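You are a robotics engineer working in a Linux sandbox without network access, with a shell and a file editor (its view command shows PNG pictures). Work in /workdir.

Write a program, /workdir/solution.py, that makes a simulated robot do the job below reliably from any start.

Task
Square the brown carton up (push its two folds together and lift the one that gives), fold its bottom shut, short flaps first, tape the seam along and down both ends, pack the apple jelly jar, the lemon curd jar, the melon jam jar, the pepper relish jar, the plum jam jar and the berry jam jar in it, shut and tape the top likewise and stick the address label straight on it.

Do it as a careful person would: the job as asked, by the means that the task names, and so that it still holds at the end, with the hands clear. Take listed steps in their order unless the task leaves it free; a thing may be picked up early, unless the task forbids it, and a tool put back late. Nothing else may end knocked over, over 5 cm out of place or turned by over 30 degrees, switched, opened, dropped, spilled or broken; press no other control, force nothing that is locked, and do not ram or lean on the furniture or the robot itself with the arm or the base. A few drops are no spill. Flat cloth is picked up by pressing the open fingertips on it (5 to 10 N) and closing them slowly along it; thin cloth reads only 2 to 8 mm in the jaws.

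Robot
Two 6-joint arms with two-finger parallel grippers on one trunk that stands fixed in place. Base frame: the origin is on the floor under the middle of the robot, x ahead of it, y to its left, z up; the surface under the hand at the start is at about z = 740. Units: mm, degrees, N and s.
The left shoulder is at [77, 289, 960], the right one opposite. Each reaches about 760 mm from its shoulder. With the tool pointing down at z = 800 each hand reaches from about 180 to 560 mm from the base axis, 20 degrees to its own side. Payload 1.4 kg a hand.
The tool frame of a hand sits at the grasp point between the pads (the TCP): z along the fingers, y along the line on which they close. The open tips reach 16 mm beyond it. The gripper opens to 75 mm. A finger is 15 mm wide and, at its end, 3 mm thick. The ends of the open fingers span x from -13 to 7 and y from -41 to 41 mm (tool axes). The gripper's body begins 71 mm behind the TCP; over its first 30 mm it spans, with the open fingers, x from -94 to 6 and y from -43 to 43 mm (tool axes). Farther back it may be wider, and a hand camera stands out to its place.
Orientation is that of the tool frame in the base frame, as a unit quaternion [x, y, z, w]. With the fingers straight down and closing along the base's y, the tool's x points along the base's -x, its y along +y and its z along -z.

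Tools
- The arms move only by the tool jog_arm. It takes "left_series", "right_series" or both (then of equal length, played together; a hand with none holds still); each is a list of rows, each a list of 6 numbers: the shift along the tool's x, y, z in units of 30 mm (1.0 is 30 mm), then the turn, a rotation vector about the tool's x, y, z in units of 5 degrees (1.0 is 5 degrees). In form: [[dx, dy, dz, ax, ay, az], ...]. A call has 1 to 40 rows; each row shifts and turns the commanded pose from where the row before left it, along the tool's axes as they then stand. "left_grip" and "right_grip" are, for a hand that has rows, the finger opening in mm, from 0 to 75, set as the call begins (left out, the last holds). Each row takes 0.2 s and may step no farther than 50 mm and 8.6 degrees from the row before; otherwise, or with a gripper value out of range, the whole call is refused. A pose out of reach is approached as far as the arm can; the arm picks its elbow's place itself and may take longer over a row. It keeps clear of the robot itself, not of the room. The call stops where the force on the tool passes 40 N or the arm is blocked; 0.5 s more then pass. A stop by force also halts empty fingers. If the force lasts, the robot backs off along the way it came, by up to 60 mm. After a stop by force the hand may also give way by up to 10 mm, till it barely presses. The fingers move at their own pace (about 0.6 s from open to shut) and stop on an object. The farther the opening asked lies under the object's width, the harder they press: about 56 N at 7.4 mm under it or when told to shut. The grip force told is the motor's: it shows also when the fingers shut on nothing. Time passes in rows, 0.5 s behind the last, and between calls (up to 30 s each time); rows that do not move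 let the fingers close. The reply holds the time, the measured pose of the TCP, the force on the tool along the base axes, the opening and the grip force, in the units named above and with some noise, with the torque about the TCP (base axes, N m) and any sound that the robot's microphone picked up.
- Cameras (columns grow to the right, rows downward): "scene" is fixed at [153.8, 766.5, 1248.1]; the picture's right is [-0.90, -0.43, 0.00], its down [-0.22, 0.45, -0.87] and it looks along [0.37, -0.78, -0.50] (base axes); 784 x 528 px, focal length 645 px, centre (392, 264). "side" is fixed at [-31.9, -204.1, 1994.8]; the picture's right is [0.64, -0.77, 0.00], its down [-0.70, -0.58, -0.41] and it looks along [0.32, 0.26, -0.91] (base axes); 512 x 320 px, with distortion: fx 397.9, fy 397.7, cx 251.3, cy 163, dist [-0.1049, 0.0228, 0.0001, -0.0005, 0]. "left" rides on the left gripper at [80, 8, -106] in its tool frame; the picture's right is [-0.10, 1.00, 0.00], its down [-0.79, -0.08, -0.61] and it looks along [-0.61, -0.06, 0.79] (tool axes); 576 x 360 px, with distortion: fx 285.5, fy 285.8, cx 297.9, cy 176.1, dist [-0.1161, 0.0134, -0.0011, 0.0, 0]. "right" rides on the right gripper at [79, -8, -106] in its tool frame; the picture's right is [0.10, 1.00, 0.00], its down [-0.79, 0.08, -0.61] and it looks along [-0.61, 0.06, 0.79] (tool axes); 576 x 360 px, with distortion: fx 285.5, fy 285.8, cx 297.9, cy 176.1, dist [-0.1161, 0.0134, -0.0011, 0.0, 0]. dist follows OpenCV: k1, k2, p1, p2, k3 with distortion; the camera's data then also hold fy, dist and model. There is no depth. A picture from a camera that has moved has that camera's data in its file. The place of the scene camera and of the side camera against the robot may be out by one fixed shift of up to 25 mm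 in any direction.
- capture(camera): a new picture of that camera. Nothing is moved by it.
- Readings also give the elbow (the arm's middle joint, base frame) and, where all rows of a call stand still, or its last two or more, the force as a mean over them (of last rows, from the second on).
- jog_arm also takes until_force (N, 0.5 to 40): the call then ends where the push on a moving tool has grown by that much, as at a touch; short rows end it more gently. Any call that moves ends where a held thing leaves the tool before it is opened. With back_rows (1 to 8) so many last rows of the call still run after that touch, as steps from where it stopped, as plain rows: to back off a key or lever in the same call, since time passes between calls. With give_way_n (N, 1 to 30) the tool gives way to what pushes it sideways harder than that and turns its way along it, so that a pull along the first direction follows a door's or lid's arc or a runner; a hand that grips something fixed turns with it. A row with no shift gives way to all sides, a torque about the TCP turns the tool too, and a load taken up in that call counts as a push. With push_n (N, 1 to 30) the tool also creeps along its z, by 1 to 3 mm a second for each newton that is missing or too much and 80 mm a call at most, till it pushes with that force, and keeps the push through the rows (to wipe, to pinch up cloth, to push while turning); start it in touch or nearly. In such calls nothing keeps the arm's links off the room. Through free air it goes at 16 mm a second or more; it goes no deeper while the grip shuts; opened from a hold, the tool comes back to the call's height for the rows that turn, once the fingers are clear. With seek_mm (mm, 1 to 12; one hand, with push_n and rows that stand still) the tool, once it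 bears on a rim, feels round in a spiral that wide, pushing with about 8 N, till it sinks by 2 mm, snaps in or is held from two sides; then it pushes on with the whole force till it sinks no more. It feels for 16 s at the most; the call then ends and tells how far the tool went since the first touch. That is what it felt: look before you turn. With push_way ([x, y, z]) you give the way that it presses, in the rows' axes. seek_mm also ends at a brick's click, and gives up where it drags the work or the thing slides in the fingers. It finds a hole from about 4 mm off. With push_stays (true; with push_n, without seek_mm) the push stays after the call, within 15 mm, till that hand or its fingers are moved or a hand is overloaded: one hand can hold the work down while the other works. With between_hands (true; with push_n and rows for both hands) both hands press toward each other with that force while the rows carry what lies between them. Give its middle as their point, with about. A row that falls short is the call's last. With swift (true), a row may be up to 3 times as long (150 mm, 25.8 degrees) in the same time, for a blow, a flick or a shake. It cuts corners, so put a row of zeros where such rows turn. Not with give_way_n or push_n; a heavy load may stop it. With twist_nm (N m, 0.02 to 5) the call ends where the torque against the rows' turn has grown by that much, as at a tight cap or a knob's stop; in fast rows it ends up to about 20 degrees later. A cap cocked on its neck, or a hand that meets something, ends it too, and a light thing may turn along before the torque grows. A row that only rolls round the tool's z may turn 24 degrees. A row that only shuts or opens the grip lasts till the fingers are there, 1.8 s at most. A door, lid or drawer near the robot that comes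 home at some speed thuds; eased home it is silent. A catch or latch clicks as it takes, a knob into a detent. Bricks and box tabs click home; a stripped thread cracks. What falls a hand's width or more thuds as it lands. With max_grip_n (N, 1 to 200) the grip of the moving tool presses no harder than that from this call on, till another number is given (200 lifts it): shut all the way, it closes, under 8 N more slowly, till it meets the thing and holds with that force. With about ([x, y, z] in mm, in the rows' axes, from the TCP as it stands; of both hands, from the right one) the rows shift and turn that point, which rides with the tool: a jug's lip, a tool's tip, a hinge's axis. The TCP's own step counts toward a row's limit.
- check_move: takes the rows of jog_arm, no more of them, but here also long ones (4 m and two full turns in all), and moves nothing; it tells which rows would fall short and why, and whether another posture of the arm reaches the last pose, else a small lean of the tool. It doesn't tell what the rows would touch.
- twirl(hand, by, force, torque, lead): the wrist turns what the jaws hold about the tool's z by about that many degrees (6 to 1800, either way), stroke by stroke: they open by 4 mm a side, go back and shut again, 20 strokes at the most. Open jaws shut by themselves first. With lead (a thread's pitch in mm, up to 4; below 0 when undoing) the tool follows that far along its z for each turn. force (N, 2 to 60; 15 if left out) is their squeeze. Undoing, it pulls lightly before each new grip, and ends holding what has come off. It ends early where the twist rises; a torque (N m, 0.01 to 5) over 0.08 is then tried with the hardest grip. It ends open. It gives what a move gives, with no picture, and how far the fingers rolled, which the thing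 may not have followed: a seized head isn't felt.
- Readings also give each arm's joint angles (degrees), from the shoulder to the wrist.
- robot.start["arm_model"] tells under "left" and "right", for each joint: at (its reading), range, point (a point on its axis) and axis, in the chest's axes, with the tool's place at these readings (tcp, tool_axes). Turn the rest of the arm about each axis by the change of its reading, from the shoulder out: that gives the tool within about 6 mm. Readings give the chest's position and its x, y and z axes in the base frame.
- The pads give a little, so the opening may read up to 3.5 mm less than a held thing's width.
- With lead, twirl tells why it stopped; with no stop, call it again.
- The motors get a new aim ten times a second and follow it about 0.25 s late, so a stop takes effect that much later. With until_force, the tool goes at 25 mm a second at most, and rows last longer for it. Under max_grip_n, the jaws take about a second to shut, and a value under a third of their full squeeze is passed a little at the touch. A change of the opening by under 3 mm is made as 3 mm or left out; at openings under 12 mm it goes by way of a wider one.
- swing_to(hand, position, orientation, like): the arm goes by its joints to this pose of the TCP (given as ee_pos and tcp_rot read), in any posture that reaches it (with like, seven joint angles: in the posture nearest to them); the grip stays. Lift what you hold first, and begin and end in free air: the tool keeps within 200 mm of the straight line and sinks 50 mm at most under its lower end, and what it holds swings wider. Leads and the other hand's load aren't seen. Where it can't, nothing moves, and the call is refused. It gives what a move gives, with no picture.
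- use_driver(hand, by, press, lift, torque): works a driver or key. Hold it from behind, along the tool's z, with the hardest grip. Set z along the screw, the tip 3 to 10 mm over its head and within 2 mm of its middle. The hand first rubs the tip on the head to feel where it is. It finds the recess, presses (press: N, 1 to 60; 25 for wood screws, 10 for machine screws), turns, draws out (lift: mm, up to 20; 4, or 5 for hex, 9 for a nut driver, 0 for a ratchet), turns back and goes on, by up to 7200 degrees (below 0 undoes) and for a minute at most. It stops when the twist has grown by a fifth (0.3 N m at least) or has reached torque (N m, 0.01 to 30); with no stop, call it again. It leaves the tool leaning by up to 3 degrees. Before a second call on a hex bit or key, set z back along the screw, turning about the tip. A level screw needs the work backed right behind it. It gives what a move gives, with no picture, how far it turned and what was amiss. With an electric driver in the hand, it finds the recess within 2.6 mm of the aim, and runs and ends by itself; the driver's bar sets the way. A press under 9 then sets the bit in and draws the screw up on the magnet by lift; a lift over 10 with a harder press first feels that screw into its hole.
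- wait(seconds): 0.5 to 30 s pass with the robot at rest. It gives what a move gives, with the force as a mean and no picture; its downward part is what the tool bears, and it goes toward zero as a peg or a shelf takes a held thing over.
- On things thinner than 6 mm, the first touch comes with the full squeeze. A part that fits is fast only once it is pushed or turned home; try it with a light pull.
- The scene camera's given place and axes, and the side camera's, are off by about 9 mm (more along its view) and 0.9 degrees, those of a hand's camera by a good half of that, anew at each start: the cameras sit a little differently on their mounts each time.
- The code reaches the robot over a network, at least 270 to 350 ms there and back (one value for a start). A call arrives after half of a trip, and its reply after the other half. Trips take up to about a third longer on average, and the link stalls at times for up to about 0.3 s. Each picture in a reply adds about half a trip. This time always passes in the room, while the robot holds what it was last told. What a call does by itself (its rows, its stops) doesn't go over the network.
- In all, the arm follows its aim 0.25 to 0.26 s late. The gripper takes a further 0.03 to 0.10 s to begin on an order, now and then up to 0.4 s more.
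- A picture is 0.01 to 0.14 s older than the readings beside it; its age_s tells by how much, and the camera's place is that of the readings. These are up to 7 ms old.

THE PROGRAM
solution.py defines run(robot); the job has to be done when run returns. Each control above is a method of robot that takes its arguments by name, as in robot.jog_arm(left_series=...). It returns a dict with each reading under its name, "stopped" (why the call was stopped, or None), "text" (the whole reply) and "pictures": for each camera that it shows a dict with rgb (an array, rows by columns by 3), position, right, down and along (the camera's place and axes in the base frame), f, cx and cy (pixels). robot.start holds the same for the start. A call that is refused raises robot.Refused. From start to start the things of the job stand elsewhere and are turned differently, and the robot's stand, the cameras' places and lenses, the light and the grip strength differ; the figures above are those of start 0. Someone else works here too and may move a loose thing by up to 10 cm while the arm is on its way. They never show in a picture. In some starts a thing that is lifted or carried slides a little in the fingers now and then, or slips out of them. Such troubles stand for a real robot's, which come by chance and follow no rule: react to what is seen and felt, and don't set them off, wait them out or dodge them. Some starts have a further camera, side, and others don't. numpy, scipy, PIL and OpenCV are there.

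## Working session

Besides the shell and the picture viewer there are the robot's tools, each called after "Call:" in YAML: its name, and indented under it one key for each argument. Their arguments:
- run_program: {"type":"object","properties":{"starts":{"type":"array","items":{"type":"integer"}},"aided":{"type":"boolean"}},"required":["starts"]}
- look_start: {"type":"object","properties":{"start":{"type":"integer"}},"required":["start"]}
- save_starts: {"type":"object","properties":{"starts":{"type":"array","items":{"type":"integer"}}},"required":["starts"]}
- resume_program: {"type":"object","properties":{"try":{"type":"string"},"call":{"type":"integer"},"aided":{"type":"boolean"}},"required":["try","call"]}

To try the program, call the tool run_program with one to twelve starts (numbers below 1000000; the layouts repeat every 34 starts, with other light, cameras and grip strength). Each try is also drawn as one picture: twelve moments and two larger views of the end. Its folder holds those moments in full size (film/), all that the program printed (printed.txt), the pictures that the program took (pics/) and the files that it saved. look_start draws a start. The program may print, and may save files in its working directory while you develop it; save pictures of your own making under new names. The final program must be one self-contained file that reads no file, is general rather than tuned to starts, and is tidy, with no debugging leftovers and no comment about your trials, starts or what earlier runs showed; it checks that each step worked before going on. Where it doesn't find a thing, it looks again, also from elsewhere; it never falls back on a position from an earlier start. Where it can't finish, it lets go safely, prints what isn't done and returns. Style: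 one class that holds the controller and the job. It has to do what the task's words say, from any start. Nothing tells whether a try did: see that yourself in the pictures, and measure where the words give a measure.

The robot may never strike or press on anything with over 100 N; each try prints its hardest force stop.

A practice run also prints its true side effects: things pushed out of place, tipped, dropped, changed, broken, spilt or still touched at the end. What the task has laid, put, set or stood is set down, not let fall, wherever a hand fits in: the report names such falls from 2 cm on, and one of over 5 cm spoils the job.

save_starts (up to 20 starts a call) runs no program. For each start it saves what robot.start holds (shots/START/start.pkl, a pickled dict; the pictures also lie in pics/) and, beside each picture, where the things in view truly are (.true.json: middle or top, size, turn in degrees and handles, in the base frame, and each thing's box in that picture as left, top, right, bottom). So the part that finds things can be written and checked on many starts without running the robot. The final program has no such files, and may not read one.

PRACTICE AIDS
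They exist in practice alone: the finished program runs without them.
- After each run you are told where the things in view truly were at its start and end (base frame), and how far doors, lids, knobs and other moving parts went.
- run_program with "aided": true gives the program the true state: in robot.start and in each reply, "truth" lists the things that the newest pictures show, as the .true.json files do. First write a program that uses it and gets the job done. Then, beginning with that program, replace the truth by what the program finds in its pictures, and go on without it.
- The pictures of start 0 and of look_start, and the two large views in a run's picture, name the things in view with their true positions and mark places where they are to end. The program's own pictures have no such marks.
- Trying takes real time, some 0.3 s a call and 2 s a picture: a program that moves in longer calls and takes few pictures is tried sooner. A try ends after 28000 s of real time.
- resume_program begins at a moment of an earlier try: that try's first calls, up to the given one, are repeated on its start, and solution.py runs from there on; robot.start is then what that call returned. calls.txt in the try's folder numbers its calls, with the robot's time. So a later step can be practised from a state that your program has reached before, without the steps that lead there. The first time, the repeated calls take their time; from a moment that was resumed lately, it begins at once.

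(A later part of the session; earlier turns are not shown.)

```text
truly, parts that move: brown carton left bottom flap turns from 90 (shut) to 0 (open) degrees: 0 at the start, 0 to 133.4 on the way, 88.8 at the end; brown carton front bottom flap turns from 90 (shut) to 0 (open) degrees: 0 at the start, -1.4 to 90.3 on the way, 53 at the end; brown carton left wall turns from 90 (shut) to 0 (open) degrees: 2 at the start, 2 to 101.7 on the way, 87.4 at the end; brown carton left top flap turns from 90 (shut) to 0 (open) degrees: 0 at the start, -1.1 to 0 on the way, -0.9 at the end; brown carton front top flap turns from 90 (shut) to 0 (open) degrees: 0 at the start, 0 to 1.3 on the way, 0.9 at the end; brown carton back bottom flap turns from 90 (shut) to 0 (open) degrees: 0 at the start, -11.2 to 88.4 on the way, 51.8 at the end; brown carton back wall turns from 90 (shut) to 0 (open) degrees: 178 at the start, 78.3 to 178 on the way, 92.6 at the end; brown carton back top flap turns from 90 (shut) to 0 (open) degrees: 0 at the start, 0 to 1.8 on the way, 1.7 at the end
Stopped: the right hand is held up. Not done: tack the bottom; tape the bottom; tip the carton over; set the carton upright; pack the jars; fold the top's right flap; fold the top's left flap; fold the top's long flaps; tack the top; tape the top; put the tape gun back; make room for the label; stick the label on; draw the hands back.

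start 5: the program ran to its end; ended at 1112 s after 375 calls; force stops 0; side effects: none; picture: runs/114_start5/film.png
truly, at the start (base frame, mm): brown carton middle [534.0, 266.0, 742.0], turned -99.0 degrees; apple jelly jar middle [388.0, -75.0, 761.0], turned -36.0 degrees; brown carton inside top [490.0, 273.0, 818.0], turned -99.0 degrees; lemon curd jar middle [426.0, -164.0, 761.0], turned 91.0 degrees; melon jam jar middle [480.0, -14.0, 761.0], turned -79.0 degrees; pepper relish jar middle [534.0, -122.0, 761.0], turned 102.0 degrees; plum jam jar middle [736.0, 111.0, 761.0], turned 127.0 degrees; berry jam jar middle [576.0, -31.0, 761.0], turned 14.0 degrees; address label middle [662.0, -61.0, 815.0], turned -93.0 degrees; brown carton back bottom flap middle [422.0, 132.0, 751.0], turned to 0.0 degrees (shut 90.0, open 0.0); brown carton front bottom flap middle [447.0, 280.0, 742.0], turned to 0.0 degrees (shut 90.0, open 0.0); brown carton right bottom flap middle [421.0, 102.0, 744.0], turned to -0.0 degrees (shut 90.0, open 0.0); brown carton left bottom flap middle [456.0, 309.0, 748.0], turned to 0.0 degrees (shut 90.0, open 0.0); brown carton back wall middle [510.0, 118.0, 751.0], turned to 178.0 degrees (shut 90.0, open 0.0); brown carton right wall middle [505.0, 88.0, 744.0], turned to 2.0 degrees (shut 90.0, open 0.0); brown carton left wall middle [539.0, 296.0, 748.0], turned to 2.0 degrees (shut 90.0, open 0.0)
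truly, at the end (base frame, mm): brown carton middle [534.0, 266.0, 742.0], turned -99.0 degrees; apple jelly jar middle [388.0, -75.0, 761.0], turned -36.0 degrees; brown carton inside top [490.0, 273.0, 818.0], turned -99.0 degrees; lemon curd jar middle [426.0, -164.0, 761.0], turned 91.0 degrees; melon jam jar middle [480.0, -14.0, 761.0], turned -79.0 degrees; pepper relish jar middle [534.0, -122.0, 761.0], turned 102.0 degrees; plum jam jar middle [736.0, 111.0, 761.0], turned 127.0 degrees; berry jam jar middle [576.0, -31.0, 761.0], turned 14.0 degrees; address label middle [662.0, -61.0, 815.0], turned -93.0 degrees; brown carton left bottom flap middle [456.0, 309.0, 748.0], turned to 0.0 degrees (shut 90.0, open 0.0); brown carton front bottom flap middle [447.0, 280.0, 742.0], turned to 0.0 degrees (shut 90.0, open 0.0); brown carton left wall middle [539.0, 296.0, 748.0], turned to 2.0 degrees (shut 90.0, open 0.0); brown carton back bottom flap middle [422.0, 132.0, 751.0], turned to 0.0 degrees (shut 90.0, open 0.0); brown carton right bottom flap middle [421.0, 102.0, 744.0], turned to -0.0 degrees (shut 90.0, open 0.0); brown carton back wall middle [510.0, 118.0, 751.0], turned to 178.0 degrees (shut 90.0, open 0.0); brown carton left top flap middle [623.0, 282.0, 748.0], turned to 0.0 degrees (shut 90.0, open 0.0)
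truly, parts that move: brown carton back bottom flap turns from 90 (shut) to 0 (open) degrees: 0 at the start, 0 to 0 on the way, 0 at the end; brown carton front bottom flap turns from 90 (shut) to 0 (open) degrees: 0 at the start, 0 to 0 on the way, 0 at the end; brown carton right bottom flap turns from 90 (shut) to 0 (open) degrees: -0 at the start, -0 to -0 on the way, -0 at the end; brown carton left bottom flap turns from 90 (shut) to 0 (open) degrees: 0 at the start, 0 to 0 on the way, 0 at the end; brown carton back wall turns from 90 (shut) to 0 (open) degrees: 178 at the start, 178 to 178 on the way, 178 at the end; brown carton right wall turns from 90 (shut) to 0 (open) degrees: 2 at the start, 2 to 2 on the way, 2 at the end; brown carton left wall turns from 90 (shut) to 0 (open) degrees: 2 at the start, 2 to 2 on the way, 2 at the end; brown carton left top flap turns from 90 (shut) to 0 (open) degrees: 0 at the start, 0 to 0 on the way, 0 at the end
Stopped: not found: plum jam. Not done: find the things; move the jars aside; square the carton up; stand the carton up; lay the tape gun ready; fold the bottom's right flap; fold the bottom's left flap; fold the bottom's long flaps; tack the bottom; tape the bottom; tip the carton over; set the carton upright; pack the jars; fold the top's right flap; fold the top's left flap; fold the top's long flaps; tack the top; tape the top; put the tape gun back; make room for the label; stick the label on; draw the hands back.

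start 7: the program ran to its end; ended at 1185 s after 438 calls; force stops 0; side effects: none; picture: runs/114_start7/film.png
truly, at the start (base frame, mm): brown carton middle [443.0, 218.0, 742.0], turned -95.0 degrees; apple jelly jar middle [247.0, -56.0, 761.0], turned -99.0 degrees; brown carton inside top [399.0, 222.0, 818.0], turned -95.0 degrees; lemon curd jar middle [338.0, -125.0, 761.0], turned -82.0 degrees; melon jam jar middle [439.0, -119.0, 761.0], turned -149.0 degrees; pepper relish jar middle [446.0, -210.0, 761.0], turned -124.0 degrees; plum jam jar middle [584.0, 26.0, 761.0], turned 46.0 degrees; berry jam jar middle [247.0, -158.0, 761.0], turned 27.0 degrees; address label middle [582.0, -158.0, 815.0], turned -79.0 degrees; brown carton back bottom flap middle [341.0, 77.0, 751.0], turned to 0.0 degrees (shut 90.0, open 0.0); brown carton right bottom flap middle [342.0, 47.0, 744.0], turned to -0.0 degrees (shut 90.0, open 0.0); brown carton back wall middle [430.0, 69.0, 751.0], turned to 178.0 degrees (shut 90.0, open 0.0); brown carton right wall middle [427.0, 39.0, 744.0], turned to 2.0 degrees (shut 90.0, open 0.0); brown carton front bottom flap middle [355.0, 226.0, 742.0], turned to 0.0 degrees (shut 90.0, open 0.0); brown carton left bottom flap middle [362.0, 256.0, 748.0], turned to 0.0 degrees (shut 90.0, open 0.0); brown carton left wall middle [446.0, 248.0, 748.0], turned to 2.0 degrees (shut 90.0, open 0.0)
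truly, at the end (base frame, mm): brown carton middle [478.0, 175.0, 742.0], turned -87.0 degrees; apple jelly jar middle [355.0, -500.0, 761.0], turned 130.0 degrees; brown carton inside top [433.0, 173.0, 818.0], turned -87.0 degrees; lemon curd jar middle [270.0, -580.0, 761.0], turned 48.0 degrees; melon jam jar middle [278.0, -492.0, 761.0], turned -89.0 degrees; pepper relish jar middle [362.0, -411.0, 761.0], turned -112.0 degrees; plum jam jar middle [281.0, -403.0, 761.0], turned 87.0 degrees; berry jam jar middle [442.0, -414.0, 761.0], turned -44.0 degrees; address label middle [582.0, -159.0, 815.0], turned -78.0 degrees; red tape gun middle [378.0, 438.0, 769.0], turned 2.0 degrees; brown carton left bottom flap middle [392.0, 201.0, 748.0], turned to 0.0 degrees (shut 90.0, open 0.0); brown carton left wall middle [476.0, 205.0, 748.0], turned to 2.0 degrees (shut 90.0, open 0.0); brown carton front bottom flap middle [389.0, 171.0, 742.0], turned to 0.1 degrees (shut 90.0, open 0.0); label feeder middle [608.0, -154.0, 777.0], turned -78.0 degrees; brown carton left top flap middle [561.0, 209.0, 748.0], turned to 0.0 degrees (shut 90.0, open 0.0); brown carton right bottom flap middle [402.0, -9.0, 744.0], turned to 0.1 degrees (shut 90.0, open 0.0)
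truly, parts that move: brown carton back bottom flap turns from 90 (shut) to 0 (open) degrees: 0 at the start, 0 to 0 on the way, 0 at the end; brown carton right bottom flap turns from 90 (shut) to 0 (open) degrees: -0 at the start, -0 to 0.1 on the way, 0.1 at the end; brown carton back wall turns from 90 (shut) to 0 (open) degrees: 178 at the start, 178 to 178 on the way, 178 at the end; brown carton right wall turns from 90 (shut) to 0 (open) degrees: 2 at the start, 2 to 2 on the way, 2 at the end; brown carton front bottom flap turns from 90 (shut) to 0 (open) degrees: 0 at the start, 0 to 0.1 on the way, 0.1 at the end; brown carton left bottom flap turns from 90 (shut) to 0 (open) degrees: 0 at the start, 0 to 0 on the way, 0 at the end; brown carton left wall turns from 90 (shut) to 0 (open) degrees: 2 at the start, 2 to 2 on the way, 2 at the end; brown carton left top flap turns from 90 (shut) to 0 (open) degrees: 0 at the start, 0 to 0 on the way, 0 at the end
Stopped: the fingers did not come down beside the carton. Not done: square the carton up; stand the carton up; lay the tape gun ready; fold the bottom's right flap; fold the bottom's left flap; fold the bottom's long flaps; tack the bottom; tape the bottom; tip the carton over; set the carton upright; pack the jars; fold the top's right flap; fold the top's left flap; fold the top's long flaps; tack the top; tape the top; put the tape gun back; make room for the label; stick the label on; draw the hands back.

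start 10: the program ran to its end; ended at 705 s after 278 calls; force stops 0; side effects: none; picture: runs/114_start10/film.png
truly, at the start (base frame, mm): apple jelly jar middle [314.0, -122.0, 761.0], turned -96.0 degrees; brown carton inside top [409.0, 196.0, 818.0], turned -120.0 degrees; lemon curd jar middle [290.0, -282.0, 761.0], turned 146.0 degrees; melon jam jar middle [411.0, -156.0, 761.0], turned -77.0 degrees; pepper relish jar middle [381.0, -281.0, 761.0], turned 91.0 degrees; plum jam jar middle [500.0, -153.0, 761.0], turned -119.0 degrees; berry jam jar middle [497.0, -276.0, 761.0], turned 35.0 degrees; address label middle [600.0, -181.0, 815.0], turned -77.0 degrees; brown carton back bottom flap middle [295.0, 89.0, 751.0], turned to 0.0 degrees (shut 90.0, open 0.0); brown carton right bottom flap middle [284.0, 61.0, 744.0], turned to -0.0 degrees (shut 90.0, open 0.0); brown carton back wall middle [372.0, 44.0, 751.0], turned to 178.0 degrees (shut 90.0, open 0.0); brown carton right wall middle [357.0, 18.0, 744.0], turned to 2.0 degrees (shut 90.0, open 0.0); brown carton front bottom flap middle [371.0, 218.0, 742.0], turned to 0.0 degrees (shut 90.0, open 0.0); brown carton back top flap middle [449.0, -1.0, 751.0], turned to 0.0 degrees (shut 90.0, open 0.0); brown carton right top flap middle [430.0, -25.0, 744.0], turned to -0.0 degrees (shut 90.0, open 0.0); brown carton left bottom flap middle [390.0, 242.0, 748.0], turned to 0.0 degrees (shut 90.0, open 0.0)
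truly, at the end (base frame, mm): apple jelly jar middle [369.0, -494.0, 761.0], turned 103.0 degrees; brown carton inside top [422.0, 153.0, 818.0], turned -90.0 degrees; lemon curd jar middle [456.0, -404.0, 761.0], turned -14.0 degrees; melon jam jar middle [371.0, -408.0, 761.0], turned -148.0 degrees; pepper relish jar middle [290.0, -574.0, 761.0], turned 151.0 degrees; plum jam jar middle [287.0, -404.0, 761.0], turned -159.0 degrees; berry jam jar middle [287.0, -489.0, 761.0], turned -36.0 degrees; address label middle [600.0, -181.0, 815.0], turned -77.0 degrees; red tape gun middle [486.0, 380.0, 769.0], turned 5.0 degrees; brown carton left bottom flap middle [381.0, 183.0, 748.0], turned to 0.1 degrees (shut 90.0, open 0.0); brown carton front bottom flap middle [377.0, 153.0, 742.0], turned to 0.0 degrees (shut 90.0, open 0.0); brown carton left wall middle [466.0, 183.0, 748.0], turned to 2.0 degrees (shut 90.0, open 0.0); brown carton left top flap middle [551.0, 183.0, 748.0], turned to 0.2 degrees (shut 90.0, open 0.0); brown carton front top flap middle [555.0, 153.0, 742.0], turned to -0.0 degrees (shut 90.0, open 0.0); label feeder middle [626.0, -176.0, 777.0], turned -77.0 degrees; brown carton right bottom flap middle [381.0, -27.0, 744.0], turned to 0.0 degrees (shut 90.0, open 0.0)
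truly, parts that move: brown carton back bottom flap turns from 90 (shut) to 0 (open) degrees: 0 at the start, 0 to 0.1 on the way, 0.1 at the end; brown carton right bottom flap turns from 90 (shut) to 0 (open) degrees: -0 at the start, -0 to 0.1 on the way, 0 at the end; brown carton back wall turns from 90 (shut) to 0 (open) degrees: 178 at the start, 177.9 to 178 on the way, 178 at the end; brown carton right wall turns from 90 (shut) to 0 (open) degrees: 2 at the start, 2 to 2.1 on the way, 2 at the end; brown carton front bottom flap turns from 90 (shut) to 0 (open) degrees: 0 at the start, 0 to 0.1 on the way, 0 at the end; brown carton back top flap turns from 90 (shut) to 0 (open) degrees: 0 at the start, 0 to 0.1 on the way, 0.1 at the end; brown carton right top flap turns from 90 (shut) to 0 (open) degrees: -0 at the start, -0 to 0.1 on the way, 0.1 at the end; brown carton left bottom flap turns from 90 (shut) to 0 (open) degrees: 0 at the start, 0 to 0.1 on the way, 0.1 at the end
Stopped: the fingers did not meet the carton's folds. Not done: square the carton up; stand the carton up; lay the tape gun ready; fold the bottom's right flap; fold the bottom's left flap; fold the bottom's long flaps; tack the bottom; tape the bottom; tip the carton over; set the carton upright; pack the jars; fold the top's right flap; fold the top's left flap; fold the top's long flaps; tack the top; tape the top; put the tape gun back; make room for the label; stick the label on; draw the hands back.

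start 12: the program ran to its end; ended at 1018 s after 384 calls; force stops 0; side effects: none; picture: runs/114_start12/film.png
truly, at the start (base frame, mm): apple jelly jar middle [292.0, -156.0, 761.0], turned 164.0 degrees; brown carton inside top [499.0, 113.0, 818.0], turned 166.0 degrees; lemon curd jar middle [295.0, -234.0, 761.0], turned -170.0 degrees; melon jam jar middle [410.0, -122.0, 761.0], turned 83.0 degrees; pepper relish jar middle [495.0, -101.0, 761.0], turned 97.0 degrees; plum jam jar middle [658.0, -37.0, 761.0], turned -10.0 degrees; berry jam jar middle [420.0, -225.0, 761.0], turned -60.0 degrees; address label middle [588.0, -220.0, 815.0], turned -90.0 degrees; brown carton back top flap middle [322.0, 18.0, 751.0], turned to 0.0 degrees (shut 90.0, open 0.0); brown carton right top flap middle [294.0, 29.0, 744.0], turned to -0.0 degrees (shut 90.0, open 0.0); brown carton back wall middle [343.0, 105.0, 751.0], turned to 178.0 degrees (shut 90.0, open 0.0); brown carton right wall middle [313.0, 112.0, 744.0], turned to 2.0 degrees (shut 90.0, open 0.0); brown carton right bottom flap middle [334.0, 194.0, 744.0], turned to -0.0 degrees (shut 90.0, open 0.0); brown carton back bottom flap middle [364.0, 191.0, 751.0], turned to 0.0 degrees (shut 90.0, open 0.0); brown carton front top flap middle [468.0, -17.0, 742.0], turned to 0.0 degrees (shut 90.0, open 0.0); brown carton left top flap middle [498.0, -20.0, 748.0], turned to 0.0 degrees (shut 90.0, open 0.0)
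truly, at the end (base frame, mm): apple jelly jar middle [365.0, -494.0, 761.0], turned 114.0 degrees; brown carton inside top [499.0, 113.0, 818.0], turned 166.0 degrees; lemon curd jar middle [453.0, -407.0, 761.0], turned -130.0 degrees; melon jam jar middle [368.0, -409.0, 761.0], turned 32.0 degrees; pepper relish jar middle [286.0, -484.0, 761.0], turned 75.0 degrees; plum jam jar middle [658.0, -37.0, 761.0], turned -10.0 degrees; berry jam jar middle [285.0, -576.0, 761.0], turned 141.0 degrees; address label middle [588.0, -220.0, 815.0], turned -90.0 degrees; red tape gun middle [514.0, 317.0, 769.0], turned -8.0 degrees; brown carton back bottom flap middle [364.0, 191.0, 751.0], turned to 0.0 degrees (shut 90.0, open 0.0); brown carton right bottom flap middle [334.0, 194.0, 744.0], turned to -0.0 degrees (shut 90.0, open 0.0); label feeder middle [614.0, -220.0, 777.0], turned -90.0 degrees; brown carton back wall middle [343.0, 105.0, 751.0], turned to 178.0 degrees (shut 90.0, open 0.0); brown carton right wall middle [313.0, 112.0, 744.0], turned to 2.0 degrees (shut 90.0, open 0.0); brown carton front bottom flap middle [509.0, 156.0, 742.0], turned to 0.0 degrees (shut 90.0, open 0.0); brown carton left bottom flap middle [538.0, 145.0, 748.0], turned to 0.0 degrees (shut 90.0, open 0.0)
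truly, parts that move: brown carton back top flap turns from 90 (shut) to 0 (open) degrees: 0 at the start, 0 to 0 on the way, 0 at the end; brown carton right top flap turns from 90 (shut) to 0 (open) degrees: -0 at the start, -0 to -0 on the way, -0 at the end; brown carton back wall turns from 90 (shut) to 0 (open) degrees: 178 at the start, 178 to 178 on the way, 178 at the end; brown carton right wall turns from 90 (shut) to 0 (open) degrees: 2 at the start, 2 to 2 on the way, 2 at the end; brown carton right bottom flap turns from 90 (shut) to 0 (open) degrees: -0 at the start, -0 to -0 on the way, -0 at the end; brown carton back bottom flap turns from 90 (shut) to 0 (open) degrees: 0 at the start, 0 to 0 on the way, 0 at the end; brown carton front top flap turns from 90 (shut) to 0 (open) degrees: 0 at the start, 0 to 0 on the way, 0 at the end; brown carton left top flap turns from 90 (shut) to 0 (open) degrees: 0 at the start, 0 to 0 on the way, 0 at the end
Stopped: the plum jam does not stay in its place. Not done: move the jars aside; square the carton up; stand the carton up; lay the tape gun ready; fold the bottom's right flap; fold the bottom's left flap; fold the bottom's long flaps; tack the bottom; tape the bottom; tip the carton over; set the carton upright; pack the jars; fold the top's right flap; fold the top's left flap; fold the top's long flaps; tack the top; tape the top; put the tape gun back; make room for the label; stick the label on; draw the hands back.

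start 17: the program ran to its end; ended at 495 s after 204 calls; force stops 0; side effects: none; picture: runs/114_start17/film.png
truly, at the start (base frame, mm): brown carton middle [490.0, 277.0, 742.0], turned -80.0 degrees; apple jelly jar middle [448.0, -33.0, 761.0], turned 71.0 degrees; brown carton inside top [446.0, 269.0, 818.0], turned -80.0 degrees; lemon curd jar middle [361.0, -80.0, 761.0], turned 43.0 degrees; melon jam jar middle [564.0, -48.0, 761.0], turned -75.0 degrees; pepper relish jar middle [446.0, -114.0, 761.0], turned -76.0 degrees; plum jam jar middle [683.0, -2.0, 761.0], turned -38.0 degrees; berry jam jar middle [531.0, -133.0, 761.0], turned -108.0 degrees; address label middle [666.0, -114.0, 815.0], turned -93.0 degrees; brown carton back bottom flap middle [430.0, 113.0, 751.0], turned to 0.0 degrees (shut 90.0, open 0.0); brown carton right bottom flap middle [439.0, 84.0, 744.0], turned to -0.0 degrees (shut 90.0, open 0.0); brown carton front bottom flap middle [402.0, 261.0, 742.0], turned to 0.0 degrees (shut 90.0, open 0.0); brown carton left bottom flap middle [401.0, 291.0, 748.0], turned to 0.0 degrees (shut 90.0, open 0.0); brown carton back wall middle [517.0, 129.0, 751.0], turned to 178.0 degrees (shut 90.0, open 0.0); brown carton right wall middle [522.0, 100.0, 744.0], turned to 2.0 degrees (shut 90.0, open 0.0); brown carton left wall middle [484.0, 306.0, 748.0], turned to 2.0 degrees (shut 90.0, open 0.0)
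truly, at the end (base frame, mm): brown carton middle [490.0, 277.0, 742.0], turned -80.0 degrees; apple jelly jar middle [448.0, -33.0, 761.0], turned 71.0 degrees; brown carton inside top [446.0, 269.0, 818.0], turned -80.0 degrees; lemon curd jar middle [361.0, -80.0, 761.0], turned 43.0 degrees; melon jam jar middle [564.0, -48.0, 761.0], turned -75.0 degrees; pepper relish jar middle [446.0, -114.0, 761.0], turned -76.0 degrees; plum jam jar middle [683.0, -2.0, 761.0], turned -38.0 degrees; berry jam jar middle [531.0, -133.0, 761.0], turned -108.0 degrees; address label middle [666.0, -114.0, 815.0], turned -93.0 degrees; brown carton left bottom flap middle [401.0, 291.0, 748.0], turned to 0.0 degrees (shut 90.0, open 0.0); brown carton front bottom flap middle [402.0, 261.0, 742.0], turned to 0.0 degrees (shut 90.0, open 0.0); brown carton left wall middle [484.0, 306.0, 748.0], turned to 2.0 degrees (shut 90.0, open 0.0); red tape gun middle [520.0, 492.0, 769.0], turned 6.0 degrees; brown carton left top flap middle [568.0, 322.0, 748.0], turned to 0.0 degrees (shut 90.0, open 0.0); brown carton front top flap middle [577.0, 293.0, 742.0], turned to 0.0 degrees (shut 90.0, open 0.0); brown carton back bottom flap middle [430.0, 113.0, 751.0], turned to 0.0 degrees (shut 90.0, open 0.0)
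truly, parts that move: brown carton back bottom flap turns from 90 (shut) to 0 (open) degrees: 0 at the start, 0 to 0 on the way, 0 at the end; brown carton right bottom flap turns from 90 (shut) to 0 (open) degrees: -0 at the start, -0 to -0 on the way, -0 at the end; brown carton front bottom flap turns from 90 (shut) to 0 (open) degrees: 0 at the start, 0 to 0 on the way, 0 at the end; brown carton left bottom flap turns from 90 (shut) to 0 (open) degrees: 0 at the start, 0 to 0 on the way, 0 at the end; brown carton back wall turns from 90 (shut) to 0 (open) degrees: 178 at the start, 178 to 178 on the way, 178 at the end; brown carton right wall turns from 90 (shut) to 0 (open) degrees: 2 at the start, 2 to 2 on the way, 2 at the end; brown carton left wall turns from 90 (shut) to 0 (open) degrees: 2 at the start, 2 to 2 on the way, 2 at the end; brown carton left top flap turns from 90 (shut) to 0 (open) degrees: 0 at the start, 0 to 0 on the way, 0 at the end
Stopped: the flat carton's edges are not clear. Not done: find the things; move the jars aside; square the carton up; stand the carton up; lay the tape gun ready; fold the bottom's right flap; fold the bottom's left flap; fold the bottom's long flaps; tack the bottom; tape the bottom; tip the carton over; set the carton upright; pack the jars; fold the top's right flap; fold the top's left flap; fold the top's long flaps; tack the top; tape the top; put the tape gun back; make room for the label; stick the label on; draw the hands back.

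start 18: the program ran to its end; ended at 588 s after 239 calls; force stops 0; side effects: none; picture: runs/114_start18/film.png
truly, at the start (base frame, mm): brown carton middle [538.0, 154.0, 742.0], turned -105.0 degrees; apple jelly jar middle [493.0, -125.0, 761.0], turned -139.0 degrees; brown carton inside top [495.0, 165.0, 818.0], turned -105.0 degrees; lemon curd jar middle [418.0, -238.0, 761.0], turned -101.0 degrees; melon jam jar middle [718.0, 88.0, 761.0], turned 65.0 degrees; pepper relish jar middle [407.0, -160.0, 761.0], turned -73.0 degrees; plum jam jar middle [625.0, -148.0, 761.0], turned -99.0 degrees; berry jam jar middle [532.0, -276.0, 761.0], turned -78.0 degrees; address label middle [717.0, -204.0, 815.0], turned -100.0 degrees; brown carton right bottom flap middle [410.0, 2.0, 744.0], turned to -0.0 degrees (shut 90.0, open 0.0); brown carton back bottom flap middle [414.0, 32.0, 751.0], turned to 0.0 degrees (shut 90.0, open 0.0); brown carton right wall middle [493.0, -20.0, 744.0], turned to 2.0 degrees (shut 90.0, open 0.0); brown carton back wall middle [500.0, 9.0, 751.0], turned to 178.0 degrees (shut 90.0, open 0.0); brown carton back top flap middle [586.0, -14.0, 751.0], turned to 0.0 degrees (shut 90.0, open 0.0); brown carton front bottom flap middle [453.0, 177.0, 742.0], turned to 0.0 degrees (shut 90.0, open 0.0); brown carton left bottom flap middle [464.0, 205.0, 748.0], turned to 0.0 degrees (shut 90.0, open 0.0)
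truly, at the end (base frame, mm): brown carton middle [538.0, 154.0, 742.0], turned -105.0 degrees; apple jelly jar middle [387.0, -581.0, 761.0], turned 63.0 degrees; brown carton inside top [495.0, 165.0, 818.0], turned -105.0 degrees; lemon curd jar middle [385.0, -664.0, 761.0], turned 129.0 degrees; melon jam jar middle [718.0, 88.0, 761.0], turned 65.0 degrees; pepper relish jar middle [470.0, -494.0, 761.0], turned -74.0 degrees; plum jam jar middle [625.0, -148.0, 761.0], turned -99.0 degrees; berry jam jar middle [470.0, -410.0, 761.0], turned -29.0 degrees; address label middle [717.0, -204.0, 815.0], turned -100.0 degrees; brown carton left bottom flap middle [464.0, 205.0, 748.0], turned to 0.0 degrees (shut 90.0, open 0.0); brown carton front bottom flap middle [453.0, 177.0, 742.0], turned to 0.0 degrees (shut 90.0, open 0.0); red tape gun middle [602.0, 393.0, 769.0], turned 9.0 degrees; brown carton left wall middle [546.0, 183.0, 748.0], turned to 2.0 degrees (shut 90.0, open 0.0); brown carton right bottom flap middle [410.0, 2.0, 744.0], turned to -0.0 degrees (shut 90.0, open 0.0); brown carton right wall middle [493.0, -20.0, 744.0], turned to 2.0 degrees (shut 90.0, open 0.0)
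truly, parts that move: brown carton right bottom flap turns from 90 (shut) to 0 (open) degrees: -0 at the start, -0 to -0 on the way, -0 at the end; brown carton back bottom flap turns from 90 (shut) to 0 (open) degrees: 0 at the start, 0 to 0 on the way, 0 at the end; brown carton right wall turns from 90 (shut) to 0 (open) degrees: 2 at the start, 2 to 2 on the way, 2 at the end; brown carton back wall turns from 90 (shut) to 0 (open) degrees: 178 at the start, 178 to 178 on the way, 178 at the end; brown carton back top flap turns from 90 (shut) to 0 (open) degrees: 0 at the start, 0 to 0 on the way, 0 at the end; brown carton front bottom flap turns from 90 (shut) to 0 (open) degrees: 0 at the start, 0 to 0 on the way, 0 at the end; brown carton left bottom flap turns from 90 (shut) to 0 (open) degrees: 0 at the start, 0 to 0 on the way, 0 at the end; brown carton left wall turns from 90 (shut) to 0 (open) degrees: 2 at the start, 2 to 2 on the way, 2 at the end
Stopped: the plum jam does not stay in its place. Not done: move the jars aside; square the carton up; stand the carton up; lay the tape gun ready; fold the bottom's right flap; fold the bottom's left flap; fold the bottom's long flaps; tack the bottom; tape the bottom; tip the carton over; set the carton upright; pack the jars; fold the top's right flap; fold the top's left flap; fold the top's long flaps; tack the top; tape the top; put the tape gun back; make room for the label; stick the label on; draw the hands back.

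start 20: the program ran to its end; ended at 1440 s after 540 calls; force stops 0; side effects: none; picture: runs/114_start20/film.png
truly, at the start (base frame, mm): brown carton middle [428.0, 64.0, 742.0], turned -106.0 degrees; apple jelly jar middle [292.0, -207.0, 761.0], turned -109.0 degrees; brown carton inside top [385.0, 76.0, 818.0], turned -106.0 degrees; lemon curd jar middle [303.0, -294.0, 761.0], turned 41.0 degrees; melon jam jar middle [394.0, -239.0, 761.0], turned -81.0 degrees; pepper relish jar middle [475.0, -313.0, 761.0], turned -38.0 degrees; plum jam jar middle [512.0, -210.0, 761.0], turned -101.0 degrees; berry jam jar middle [609.0, -82.0, 761.0], turned 100.0 degrees; address label middle [601.0, -248.0, 815.0], turned -84.0 degrees; brown carton back bottom flap middle [302.0, -56.0, 751.0], turned to 0.0 degrees (shut 90.0, open 0.0); brown carton right bottom flap middle [298.0, -86.0, 744.0], turned to -0.0 degrees (shut 90.0, open 0.0); brown carton front bottom flap middle [342.0, 88.0, 742.0], turned to 0.0 degrees (shut 90.0, open 0.0); brown carton left bottom flap middle [354.0, 116.0, 748.0], turned to 0.0 degrees (shut 90.0, open 0.0); brown carton right wall middle [379.0, -109.0, 744.0], turned to 2.0 degrees (shut 90.0, open 0.0); brown carton back wall middle [387.0, -80.0, 751.0], turned to 178.0 degrees (shut 90.0, open 0.0); brown carton right top flap middle [461.0, -132.0, 744.0], turned to -0.0 degrees (shut 90.0, open 0.0)
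truly, at the end (base frame, mm): brown carton middle [519.0, 69.0, 742.0], turned -107.0 degrees; apple jelly jar middle [365.0, -492.0, 761.0], turned 151.0 degrees; brown carton inside top [476.0, 82.0, 818.0], turned -107.0 degrees; lemon curd jar middle [448.0, -411.0, 761.0], turned 1.0 degrees; melon jam jar middle [278.0, -581.0, 761.0], turned -131.0 degrees; pepper relish jar middle [367.0, -413.0, 761.0], turned -78.0 degrees; plum jam jar middle [283.0, -488.0, 761.0], turned -51.0 degrees; berry jam jar middle [283.0, -403.0, 761.0], turned 134.0 degrees; address label middle [602.0, -248.0, 815.0], turned -85.0 degrees; brown carton right bottom flap middle [385.0, -78.0, 744.0], turned to 0.0 degrees (shut 90.0, open 0.0); brown carton right wall middle [466.0, -103.0, 744.0], turned to 2.0 degrees (shut 90.0, open 0.0); brown carton back bottom flap middle [390.0, -48.0, 751.0], turned to 0.0 degrees (shut 90.0, open 0.0); brown carton back wall middle [475.0, -74.0, 751.0], turned to 178.0 degrees (shut 90.0, open 0.0); label feeder middle [628.0, -246.0, 777.0], turned -85.0 degrees; brown carton right top flap middle [547.0, -128.0, 744.0], turned to 0.0 degrees (shut 90.0, open 0.0); brown carton back top flap middle [560.0, -100.0, 752.0], turned to -1.4 degrees (shut 90.0, open 0.0)
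truly, parts that move: brown carton back bottom flap turns from 90 (shut) to 0 (open) degrees: 0 at the start, 0 to 0 on the way, 0 at the end; brown carton right bottom flap turns from 90 (shut) to 0 (open) degrees: -0 at the start, -0 to -0 on the way, 0 at the end; brown carton front bottom flap turns from 90 (shut) to 0 (open) degrees: 0 at the start, 0 to 0.1 on the way, 0.1 at the end; brown carton left bottom flap turns from 90 (shut) to 0 (open) degrees: 0 at the start, 0 to 0 on the way, 0 at the end; brown carton right wall turns from 90 (shut) to 0 (open) degrees: 2 at the start, 2 to 2 on the way, 2 at the end; brown carton back wall turns from 90 (shut) to 0 (open) degrees: 178 at the start, 178 to 178 on the way, 178 at the end; brown carton right top flap turns from 90 (shut) to 0 (open) degrees: -0 at the start, -0 to -0 on the way, 0 at the end; brown carton back top flap turns from 90 (shut) to 0 (open) degrees: 0 at the start, -3.3 to 0 on the way, -1.4 at the end
Stopped: the flat carton does not go to its place. Not done: square the carton up; stand the carton up; lay the tape gun ready; fold the bottom's right flap; fold the bottom's left flap; fold the bottom's long flaps; tack the bottom; tape the bottom; tip the carton over; set the carton upright; pack the jars; fold the top's right flap; fold the top's left flap; fold the top's long flaps; tack the top; tape the top; put the tape gun back; make room for the label; stick the label on; draw the hands back.

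start 21: the program ran to its end; ended at 1498 s after 560 calls; force stops 0; side effects: none; picture: runs/114_start21/film.png
truly, at the start (base frame, mm): brown carton middle [321.0, 271.0, 742.0], turned -67.0 degrees; apple jelly jar middle [234.0, -20.0, 761.0], turned 175.0 degrees; brown carton inside top [280.0, 254.0, 818.0], turned -67.0 degrees; lemon curd jar middle [243.0, -105.0, 761.0], turned -3.0 degrees; melon jam jar middle [602.0, 98.0, 761.0], turned 95.0 degrees; pepper relish jar middle [349.0, -92.0, 761.0], turned 101.0 degrees; plum jam jar middle [385.0, -13.0, 761.0], turned 91.0 degrees; berry jam jar middle [454.0, -82.0, 761.0], turned -96.0 degrees; address label middle [542.0, -65.0, 815.0], turned -86.0 degrees; brown carton back bottom flap middle [298.0, 99.0, 751.0], turned to 0.0 degrees (shut 90.0, open 0.0); brown carton front bottom flap middle [239.0, 236.0, 742.0], turned to 0.0 degrees (shut 90.0, open 0.0); brown carton back wall middle [380.0, 134.0, 751.0], turned to 178.0 degrees (shut 90.0, open 0.0); brown carton left bottom flap middle [231.0, 265.0, 748.0], turned to 0.0 degrees (shut 90.0, open 0.0); brown carton right bottom flap middle [314.0, 72.0, 744.0], turned to -0.0 degrees (shut 90.0, open 0.0); brown carton left wall middle [309.0, 299.0, 748.0], turned to 2.0 degrees (shut 90.0, open 0.0); brown carton back top flap middle [462.0, 169.0, 751.0], turned to 0.0 degrees (shut 90.0, open 0.0)
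truly, at the end (base frame, mm): brown carton middle [468.0, 216.0, 742.0], turned -74.0 degrees; apple jelly jar middle [366.0, -493.0, 761.0], turned -55.0 degrees; brown carton inside top [425.0, 203.0, 819.0], turned -74.0 degrees; lemon curd jar middle [448.0, -409.0, 761.0], turned 157.0 degrees; melon jam jar middle [285.0, -405.0, 761.0], turned 3.0 degrees; pepper relish jar middle [284.0, -575.0, 761.0], turned 111.0 degrees; plum jam jar middle [365.0, -408.0, 761.0], turned -59.0 degrees; berry jam jar middle [282.0, -488.0, 761.0], turned -51.0 degrees; address label middle [543.0, -90.0, 815.0], turned -74.0 degrees; label feeder middle [568.0, -83.0, 777.0], turned -74.0 degrees; red tape gun middle [451.0, 478.0, 769.0], turned 4.0 degrees
truly, parts that move: brown carton back bottom flap turns from 90 (shut) to 0 (open) degrees: 0 at the start, 0 to 0.6 on the way, 0.4 at the end; brown carton front bottom flap turns from 90 (shut) to 0 (open) degrees: 0 at the start, 0 to 0.3 on the way, 0.2 at the end; brown carton back wall turns from 90 (shut) to 0 (open) degrees: 178 at the start, 178 to 178 on the way, 178 at the end; brown carton left bottom flap turns from 90 (shut) to 0 (open) degrees: 0 at the start, 0 to 0.1 on the way, 0.1 at the end; brown carton right bottom flap turns from 90 (shut) to 0 (open) degrees: -0 at the start, -0 to -0 on the way, -0 at the end; brown carton left wall turns from 90 (shut) to 0 (open) degrees: 2 at the start, 2 to 2 on the way, 2 at the end; brown carton back top flap turns from 90 (shut) to 0 (open) degrees: 0 at the start, -1.1 to 0.5 on the way, 0.4 at the end; brown carton left top flap turns from 90 (shut) to 0 (open) degrees: 0 at the start, 0 to 0.4 on the way, 0.2 at the end
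Stopped: the flat carton does not go to its place. Not done: square the carton up; stand the carton up; lay the tape gun ready; fold the bottom's right flap; fold the bottom's left flap; fold the bottom's long flaps; tack the bottom; tape the bottom; tip the carton over; set the carton upright; pack the jars; fold the top's right flap; fold the top's left flap; fold the top's long flaps; tack the top; tape the top; put the tape gun back; make room for the label; stick the label on; draw the hands back.

start 26: the program ran to its end; ended at 1617 s after 605 calls; force stops 0; side effects: none; picture: runs/114_start26/film.png
truly, at the start (base frame, mm): brown carton middle [541.0, 145.0, 742.0], turned -109.0 degrees; apple jelly jar middle [388.0, -181.0, 761.0], turned -126.0 degrees; brown carton inside top [498.0, 160.0, 818.0], turned -109.0 degrees; lemon curd jar middle [348.0, -268.0, 761.0], turned -106.0 degrees; melon jam jar middle [676.0, -15.0, 761.0], turned 129.0 degrees; pepper relish jar middle [431.0, -279.0, 761.0], turned 137.0 degrees; plum jam jar middle [501.0, -145.0, 761.0], turned -78.0 degrees; berry jam jar middle [540.0, -240.0, 761.0], turned -103.0 degrees; address label middle [661.0, -192.0, 815.0], turned -107.0 degrees; brown carton back bottom flap middle [407.0, 33.0, 751.0], turned to 0.0 degrees (shut 90.0, open 0.0); brown carton right bottom flap middle [401.0, 3.0, 744.0], turned to -0.0 degrees (shut 90.0, open 0.0); brown carton front bottom flap middle [457.0, 174.0, 742.0], turned to 0.0 degrees (shut 90.0, open 0.0); brown carton left bottom flap middle [470.0, 201.0, 748.0], turned to 0.0 degrees (shut 90.0, open 0.0); brown carton back wall middle [491.0, 3.0, 751.0], turned to 178.0 degrees (shut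 90.0, open 0.0); brown carton right wall middle [481.0, -25.0, 744.0], turned to 2.0 degrees (shut 90.0, open 0.0); brown carton left wall middle [550.0, 173.0, 748.0], turned to 2.0 degrees (shut 90.0, open 0.0)
truly, at the end (base frame, mm): brown carton middle [493.0, -19.0, 792.0], turned -92.0 degrees; apple jelly jar middle [454.0, 49.0, 769.0], turned 54.0 degrees; brown carton inside top [417.0, -16.0, 748.0], turned -92.0 degrees; lemon curd jar middle [382.0, 49.0, 769.0], turned -60.0 degrees; melon jam jar middle [333.0, -412.0, 761.0], turned 48.0 degrees; pepper relish jar middle [334.0, -572.0, 765.0], turned -130.0 degrees; plum jam jar middle [415.0, -410.0, 761.0], turned 131.0 degrees; berry jam jar middle [333.0, -493.0, 761.0], turned -73.0 degrees; address label middle [661.0, -192.0, 815.0], turned -107.0 degrees; brown carton right top flap middle [413.0, -125.0, 878.0], turned to 0.2 degrees (shut 90.0, open 0.0); brown carton right wall middle [412.0, -125.0, 793.0], turned to 88.0 degrees (shut 90.0, open 0.0); brown carton left top flap middle [421.0, 89.0, 878.0], turned to -0.9 degrees (shut 90.0, open 0.0); brown carton back top flap middle [341.0, -18.0, 882.0], turned to 1.2 degrees (shut 90.0, open 0.0); red tape gun middle [533.0, 398.0, 769.0], turned -42.0 degrees; brown carton back wall middle [340.0, -17.0, 793.0], turned to 92.0 degrees (shut 90.0, open 0.0); brown carton front top flap middle [495.0, -19.0, 881.0], turned to -0.9 degrees (shut 90.0, open 0.0)
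truly, parts that move: brown carton back bottom flap turns from 90 (shut) to 0 (open) degrees: 0 at the start, -9 to 90.3 on the way, 89.6 at the end; brown carton right bottom flap turns from 90 (shut) to 0 (open) degrees: -0 at the start, -0 to 125 on the way, 89.7 at the end; brown carton front bottom flap turns from 90 (shut) to 0 (open) degrees: 0 at the start, -1.2 to 90.3 on the way, 90 at the end; brown carton left bottom flap turns from 90 (shut) to 0 (open) degrees: 0 at the start, 0 to 133.7 on the way, 89.7 at the end; brown carton back wall turns from 90 (shut) to 0 (open) degrees: 178 at the start, 74.8 to 178 on the way, 92 at the end; brown carton right wall turns from 90 (shut) to 0 (open) degrees: 2 at the start, 2 to 91.6 on the way, 88 at the end; brown carton left wall turns from 90 (shut) to 0 (open) degrees: 2 at the start, 2 to 105.2 on the way, 88 at the end; brown carton back top flap turns from 90 (shut) to 0 (open) degrees: 0 at the start, 0 to 1.3 on the way, 1.2 at the end
Stopped: cannot find the pepper relish. Not done: pack the jars; fold the top's right flap; fold the top's left flap; fold the top's long flaps; tack the top; tape the top; put the tape gun back; make room for the label; stick the label on; draw the hands back.
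```

```bash
cd /workdir
cat > tools/tr.sh <<'E'
#!/bin/bash
# troubles of a batch
cd /workdir
for d in $(ls -d runs/$1_start* | sort -t t -k3 -n); do echo "## $d $(grep -o 'wall [0-9]*' $d/log.txt | tail -1) $(grep MARK $d/log.txt | awk '{printf "%s>%s ",$2,$4}' | tail -c ${2:-60})"; grep -A1 "TROUBLE\|TIME LIMIT\|Traceback" $d/log.txt | grep -v "^--" | paste - - | sed "s/  */ /g; s/TROUBLE //; s/'//g" | cut -c1-190; done
E
chmod +x tools/tr.sh; tools/tr.sh 114 90; grep -h gauge runs/114_*/log.txt | sed 's/  */ /g' | cut -c1-220
```

```text
## runs/114_start1 wall 285 1>77 
 180 move the jars aside the plum jam does not stay in its place	 at [clear_table:1592, pick_jar:1546, approach:1444]
 215 move the jars aside the plum jam does not stay in its place	 at [clear_table:1592, pick_jar:1546, approach:1444]
 249 move the jars aside the plum jam does not stay in its place	 at [clear_table:1592, pick_jar:1546, approach:1444]
## runs/114_start2 wall 808 1>77 2>178 3>225 4>242 5>262 6>283 7>303 
 332 fold the bottoms long flaps the long flaps do not go down	 at [fold_long_flaps:1864, require:956]
 346 fold the bottoms long flaps the right hand is held up	 at [fold_long_flaps:1847, shift:1669, nip:1782, travel:1173, settle:1065, require:956]
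 359 fold the bottoms long flaps the right hand cannot reach its place	 at [fold_long_flaps:1847, shift:1669, nip:1782, travel:1159, require:956]
## runs/114_start3 wall 1182 1>92 2>194 3>254 4>271 5>291 6>311 7>335 8>370 
 380 tack the bottom stopped in row 16 (left hand): the held thing left the tool; the commanded pose is now the measured one	 at [tack:1931, travel:1170, play:1045]
 400 tack the bottom the right hand is held up	 at [tack:1928, fold_long_flaps:1857, travel:1173, settle:1065, require:956]
 417 tack the bottom the right hand is held up	 at [tack:1928, fold_long_flaps:1857, travel:1173, settle:1065, require:956]
## runs/114_start5  
 118 find the things not found: plum jam	 at [survey:1408, require:956]
 243 find the things not found: plum jam	 at [survey:1408, require:956]
 368 find the things not found: plum jam	 at [survey:1408, require:956]
## runs/114_start7 wall 988 1>201 2>314 
 117 find the things not found: plum jam	 at [survey:1408, require:956]
 253 move the jars aside stopped in row 5 (right hand): the held thing left the tool; the commanded pose is now the measured one	 at [clear_table:1593, travel:1170, play:1045]
 353 square the carton up the fingers did not come down beside the carton	 at [square_up:1732, require:956]
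 399 square the carton up the fingers did not come down beside the carton	 at [square_up:1732, require:956]
 431 square the carton up the fingers did not come down beside the carton	 at [square_up:1732, require:956]
## runs/114_start10 wall 516 1>78 2>169 
 208 square the carton up the fingers did not come down beside the carton	 at [square_up:1732, require:956]
 240 square the carton up the fingers did not come down beside the carton	 at [square_up:1732, require:956]
 271 square the carton up the fingers did not meet the cartons folds	 at [square_up:1737, require:956]
## runs/114_start12 wall 734 1>203 
 118 find the things not found: plum jam	 at [survey:1408, require:956]
 309 move the jars aside the plum jam does not stay in its place	 at [clear_table:1592, pick_jar:1546, approach:1444]
 344 move the jars aside the plum jam does not stay in its place	 at [clear_table:1592, pick_jar:1546, approach:1444]
 377 move the jars aside the plum jam does not stay in its place	 at [clear_table:1592, pick_jar:1546, approach:1444]
## runs/114_start17  
 61 find the things the flat cartons edges are not clear	 at [survey:1393, calibrate:1359, require:956]
 129 find the things the flat cartons edges are not clear	 at [survey:1393, calibrate:1359, require:956]
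 197 find the things the flat cartons edges are not clear	 at [survey:1393, calibrate:1359, require:956]
## runs/114_start18 wall 323 1>77 
 165 move the jars aside the plum jam does not stay in its place	 at [clear_table:1592, pick_jar:1546, approach:1444]
 198 move the jars aside the plum jam does not stay in its place	 at [clear_table:1592, pick_jar:1546, approach:1444]
 232 move the jars aside the plum jam does not stay in its place	 at [clear_table:1592, pick_jar:1546, approach:1444]
## runs/114_start20 wall 465 1>78 2>170 
 287 square the carton up the flat carton does not go to its place	 at [square_up:1725, slide_flat:1721]
 411 square the carton up the flat carton does not go to its place	 at [square_up:1725, slide_flat:1721]
 533 square the carton up the flat carton does not go to its place	 at [square_up:1725, slide_flat:1721]
## runs/114_start21 wall 499 1>79 2>177 
 302 square the carton up the flat carton does not go to its place	 at [square_up:1725, slide_flat:1721]
 433 square the carton up the flat carton does not go to its place	 at [square_up:1725, slide_flat:1721]
 553 square the carton up the flat carton does not go to its place	 at [square_up:1725, slide_flat:1721]
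## runs/114_start26 wall 1396 1>78 2>170 3>246 4>263 5>284 6>303 7>320 8>353 9>372 10>413 11>448 12>465 
 530 pack the jars the right hand missed the pepper relish	 at [pack:1606, pick_jar:1550, take:1477, require:956]
 570 pack the jars cannot find the pepper relish	 at [pack:1606, pick_jar:1546, approach:1441, seek:1433]
 598 pack the jars cannot find the pepper relish	 at [pack:1606, pick_jar:1546, approach:1441, seek:1433]
gauge [-1.8 1.1 0.3] app[ 0.8 -0.3 0. ] lem[-0.1 -0.3 0. ] mel[-0.5 0.6 0. ] pep[-0.1 0.9 0. ] plu[-2.4 0.4 0. ] ber[ 0.1 -0.1 0. ] gun[ 3. -1.6 4. ] lab[0.7 0.8 0.4] fla[-0.9 -0.7 0.1]
gauge [-5.7 -0.6 -0.6] app[-0.3 -1.3 0. ] lem[-0.3 -0.7 0. ] mel[-0.3 0.1 0. ] pep[0.8 0.4 0. ] plu[0.2 1.1 0. ] ber[-0.6 -0.1 0. ] gun[ 2.4 0.3 -1. ] lab[ 0.4 0.4 -0.3] fla[-1.2 -0.5 -0.2]
gauge [-2.4 -1.3 -0.6] app[-0.6 -0.3 0. ] lem[0.4 0.1 0. ] mel[-0.4 -0.1 0. ] pep[-0.1 0.2 0. ] plu[-1.5 0.7 0. ] ber[0.5 0.6 0. ] gun[ 2.8 -2.4 2.7] lab[0.4 0.5 0.1] fla[-0.3 -0.6 0.6]
gauge [ 3.2 1.9 -0.3] app[-0. 0.7 0. ] lem[ 1. -0.3 0. ] mel[-2.2 -0.5 0. ] pep[1. 0.3 0. ] plu[-1. -0.3 0. ] ber[-0.4 -0.2 0. ] gun[ 0.7 2.5 -0.2] lab[0.4 0.2 0.2] fla[-0.4 -0.9 0.3]
gauge [ 0.9 -1.5 0.2] app[-0.3 -1.6 0. ] lem[ 1.2 -0.3 0. ] mel[0. 0.3 0. ] pep[0.4 1.1 0. ] plu[-1.3 0.4 0. ] ber[-0.2 -0.2 0. ] gun[ 1.8 0.7 -1.7] lab[-0.2 -0. 0.2] fla[-0.8 -0.8 -0.1]
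gauge [-0.4 0.4 0.1] app[ 0.3 -0. 0. ] lem[ 0.6 -1.1 0. ] mel[0.6 0.1 0. ] pep[-0.4 0.8 0. ] plu[-0.3 0.4 0. ] ber[-1.2 -0.4 0. ] gun[0.3 0.5 0.5] lab[-0.7 0. -0.2] fla[ 0.4 -0.4 0.4]
gauge [-0.9 -0.2 -0.1] app[ 0.7 -0.9 0. ] lem[-0.7 -0.2 0. ] mel[-1.5 0.4 0. ] pep[0.5 0.5 0. ] plu[-0.2 -1. 0. ] ber[0.4 0.8 0. ] gun[ 3.9 -1.3 2.8] lab[-0. 0.4 -0.1] fla[-0.9 0.6 0.4]
gauge [-6.7 0.1 0.1] app[ 0.6 -1.2 0. ] lem[1. 0.4 0. ] mel[-1.3 -0.3 0. ] pep[0. 0.1 0. ] plu[-0.4 -1.2 0. ] ber[0.4 0.6 0. ] gun[ 3.2 -0.1 1.8] lab[-0.9 1.4 0.5] fla[-1.2 0.1 -0. ]
gauge [11.3 -3. -0.5] app[-0. 0.1 0. ] lem[ 0.3 -1.6 0. ] mel[-1.1 0.2 0. ] pep[ 0.3 -0.6 0. ] plu[-0.6 0.7 0. ] ber[ 0.2 -0. 0. ] gun[ 4.7 -0.4 2.4] lab[-0.3 0.7 0.1] fla[-0.2 0.4 0.5]
gauge [ 6.1 0.5 -0.6] app[-1.1 -2.1 0. ] lem[0. 0.5 0. ] mel[-0.3 0.4 0. ] pep[0.8 1.1 0. ] plu[-1.7 -0.1 0. ] ber[0.3 0.3 0. ] gun[ 3.5 -0.2 1.1] lab[ 0.9 -0. 0.4] fla[-1.1 -0.7 -0.2]
```

```bash
cd /workdir; for n in 1 12 18; do grep -B14 -m1 "TROUBLE move" runs/114_start$n/log.txt | grep -v "approach:\|inspect:" | cut -c1-150; done; ls runs/114_start1/pics | tail -32 | head -12; cat tools/mont.py
```

```text
   177 jar 0.31 0.24
   177 jar 0.04 0.03
   177 locate plum jam 24 False [556.9  15.1   0. ] moved [0. 0. 0.] err [-0.3 -2.6  0. ]
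   180 jar 0.41 0.62
   180 jar 0.13 0.1
   180 jar 0.12 0.1
   180 jar 0.12 0.17
   180 jar 0.1 0.14
   180 jar 0.04 0.07
   180 jar 0.03 0.0
   180 locate plum jam 36 True [557.   14.8   0. ] moved [ 0.1 -0.3  0. ] err [-0.2 -2.8  0. ]
   180 TROUBLE move the jars aside the plum jam does not stay in its place
   306 jar 0.26 0.21
   306 jar 0.21 0.28
   306 jar 0.21 0.1
   306 jar 0.09 0.1
   306 locate plum jam 24 False [655.5 -42.    0. ] moved [0. 0. 0.] err [ 0.3 -1.6  0. ]
   309 jar 0.49 0.55
   309 jar 0.17 0.14
   309 jar 0.14 0.14
   309 jar 0.11 0.1
   309 jar 0.11 0.1
   309 jar 0.05 0.1
   309 locate plum jam 36 True [655.7 -41.8   0. ] moved [0.2 0.3 0. ] err [ 0.4 -1.3  0. ]
   309 TROUBLE move the jars aside the plum jam does not stay in its place
   162 jar 0.01 0.0
   162 locate plum jam 24 False [ 627.7 -151.6    0. ] moved [0. 0. 0.] err [ 0.3 -4.6  0. ]
   165 jar 0.5 0.55
   165 jar 0.23 0.28
   165 jar 0.2 0.14
   165 jar 0.15 0.1
   165 jar 0.14 0.14
   165 jar 0.11 0.14
   165 jar 0.06 0.14
   165 jar 0.06 0.14
   165 jar 0.06 0.14
   165 locate plum jam 36 True [ 627.6 -151.4    0. ] moved [-0.1  0.2  0. ] err [ 0.2 -4.4  0. ]
   165 TROUBLE move the jars aside the plum jam does not stay in its place
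236_right.json
236_right.png
239_right.json
239_right.png
243_right.json
243_right.png
246_right.json
246_right.png
250_right.json
250_right.png
253_right.json
253_right.png
import sys
from PIL import Image, ImageDraw
def mont(files,out,cols=3,w=None,labels=None):
    ims=[Image.open(f).convert('RGB') if isinstance(f,str) else Image.fromarray(f) for f in files]
    if w is None: w=max(i.width for i in ims)
    ims=[i.resize((w,int(i.height*w/i.width)),Image.LANCZOS) for i in ims]
    h=max(i.height for i in ims); rows=(len(ims)+cols-1)//cols
    M=Image.new('RGB',(w*cols,h*rows))
    for k,i in enumerate(ims):
        M.paste(i,((k%cols)*w,(k//cols)*h))
        lab=labels[k] if labels else (files[k][-28:] if isinstance(files[k],str) else str(k))
        ImageDraw.Draw(M).text(((k%cols)*w+3,(k//cols)*h+3),lab,fill=(255,255,0))
    M.save(out)
if __name__=='__main__':
    mont(sys.argv[4:],sys.argv[1],int(sys.argv[2]),int(sys.argv[3]))
```

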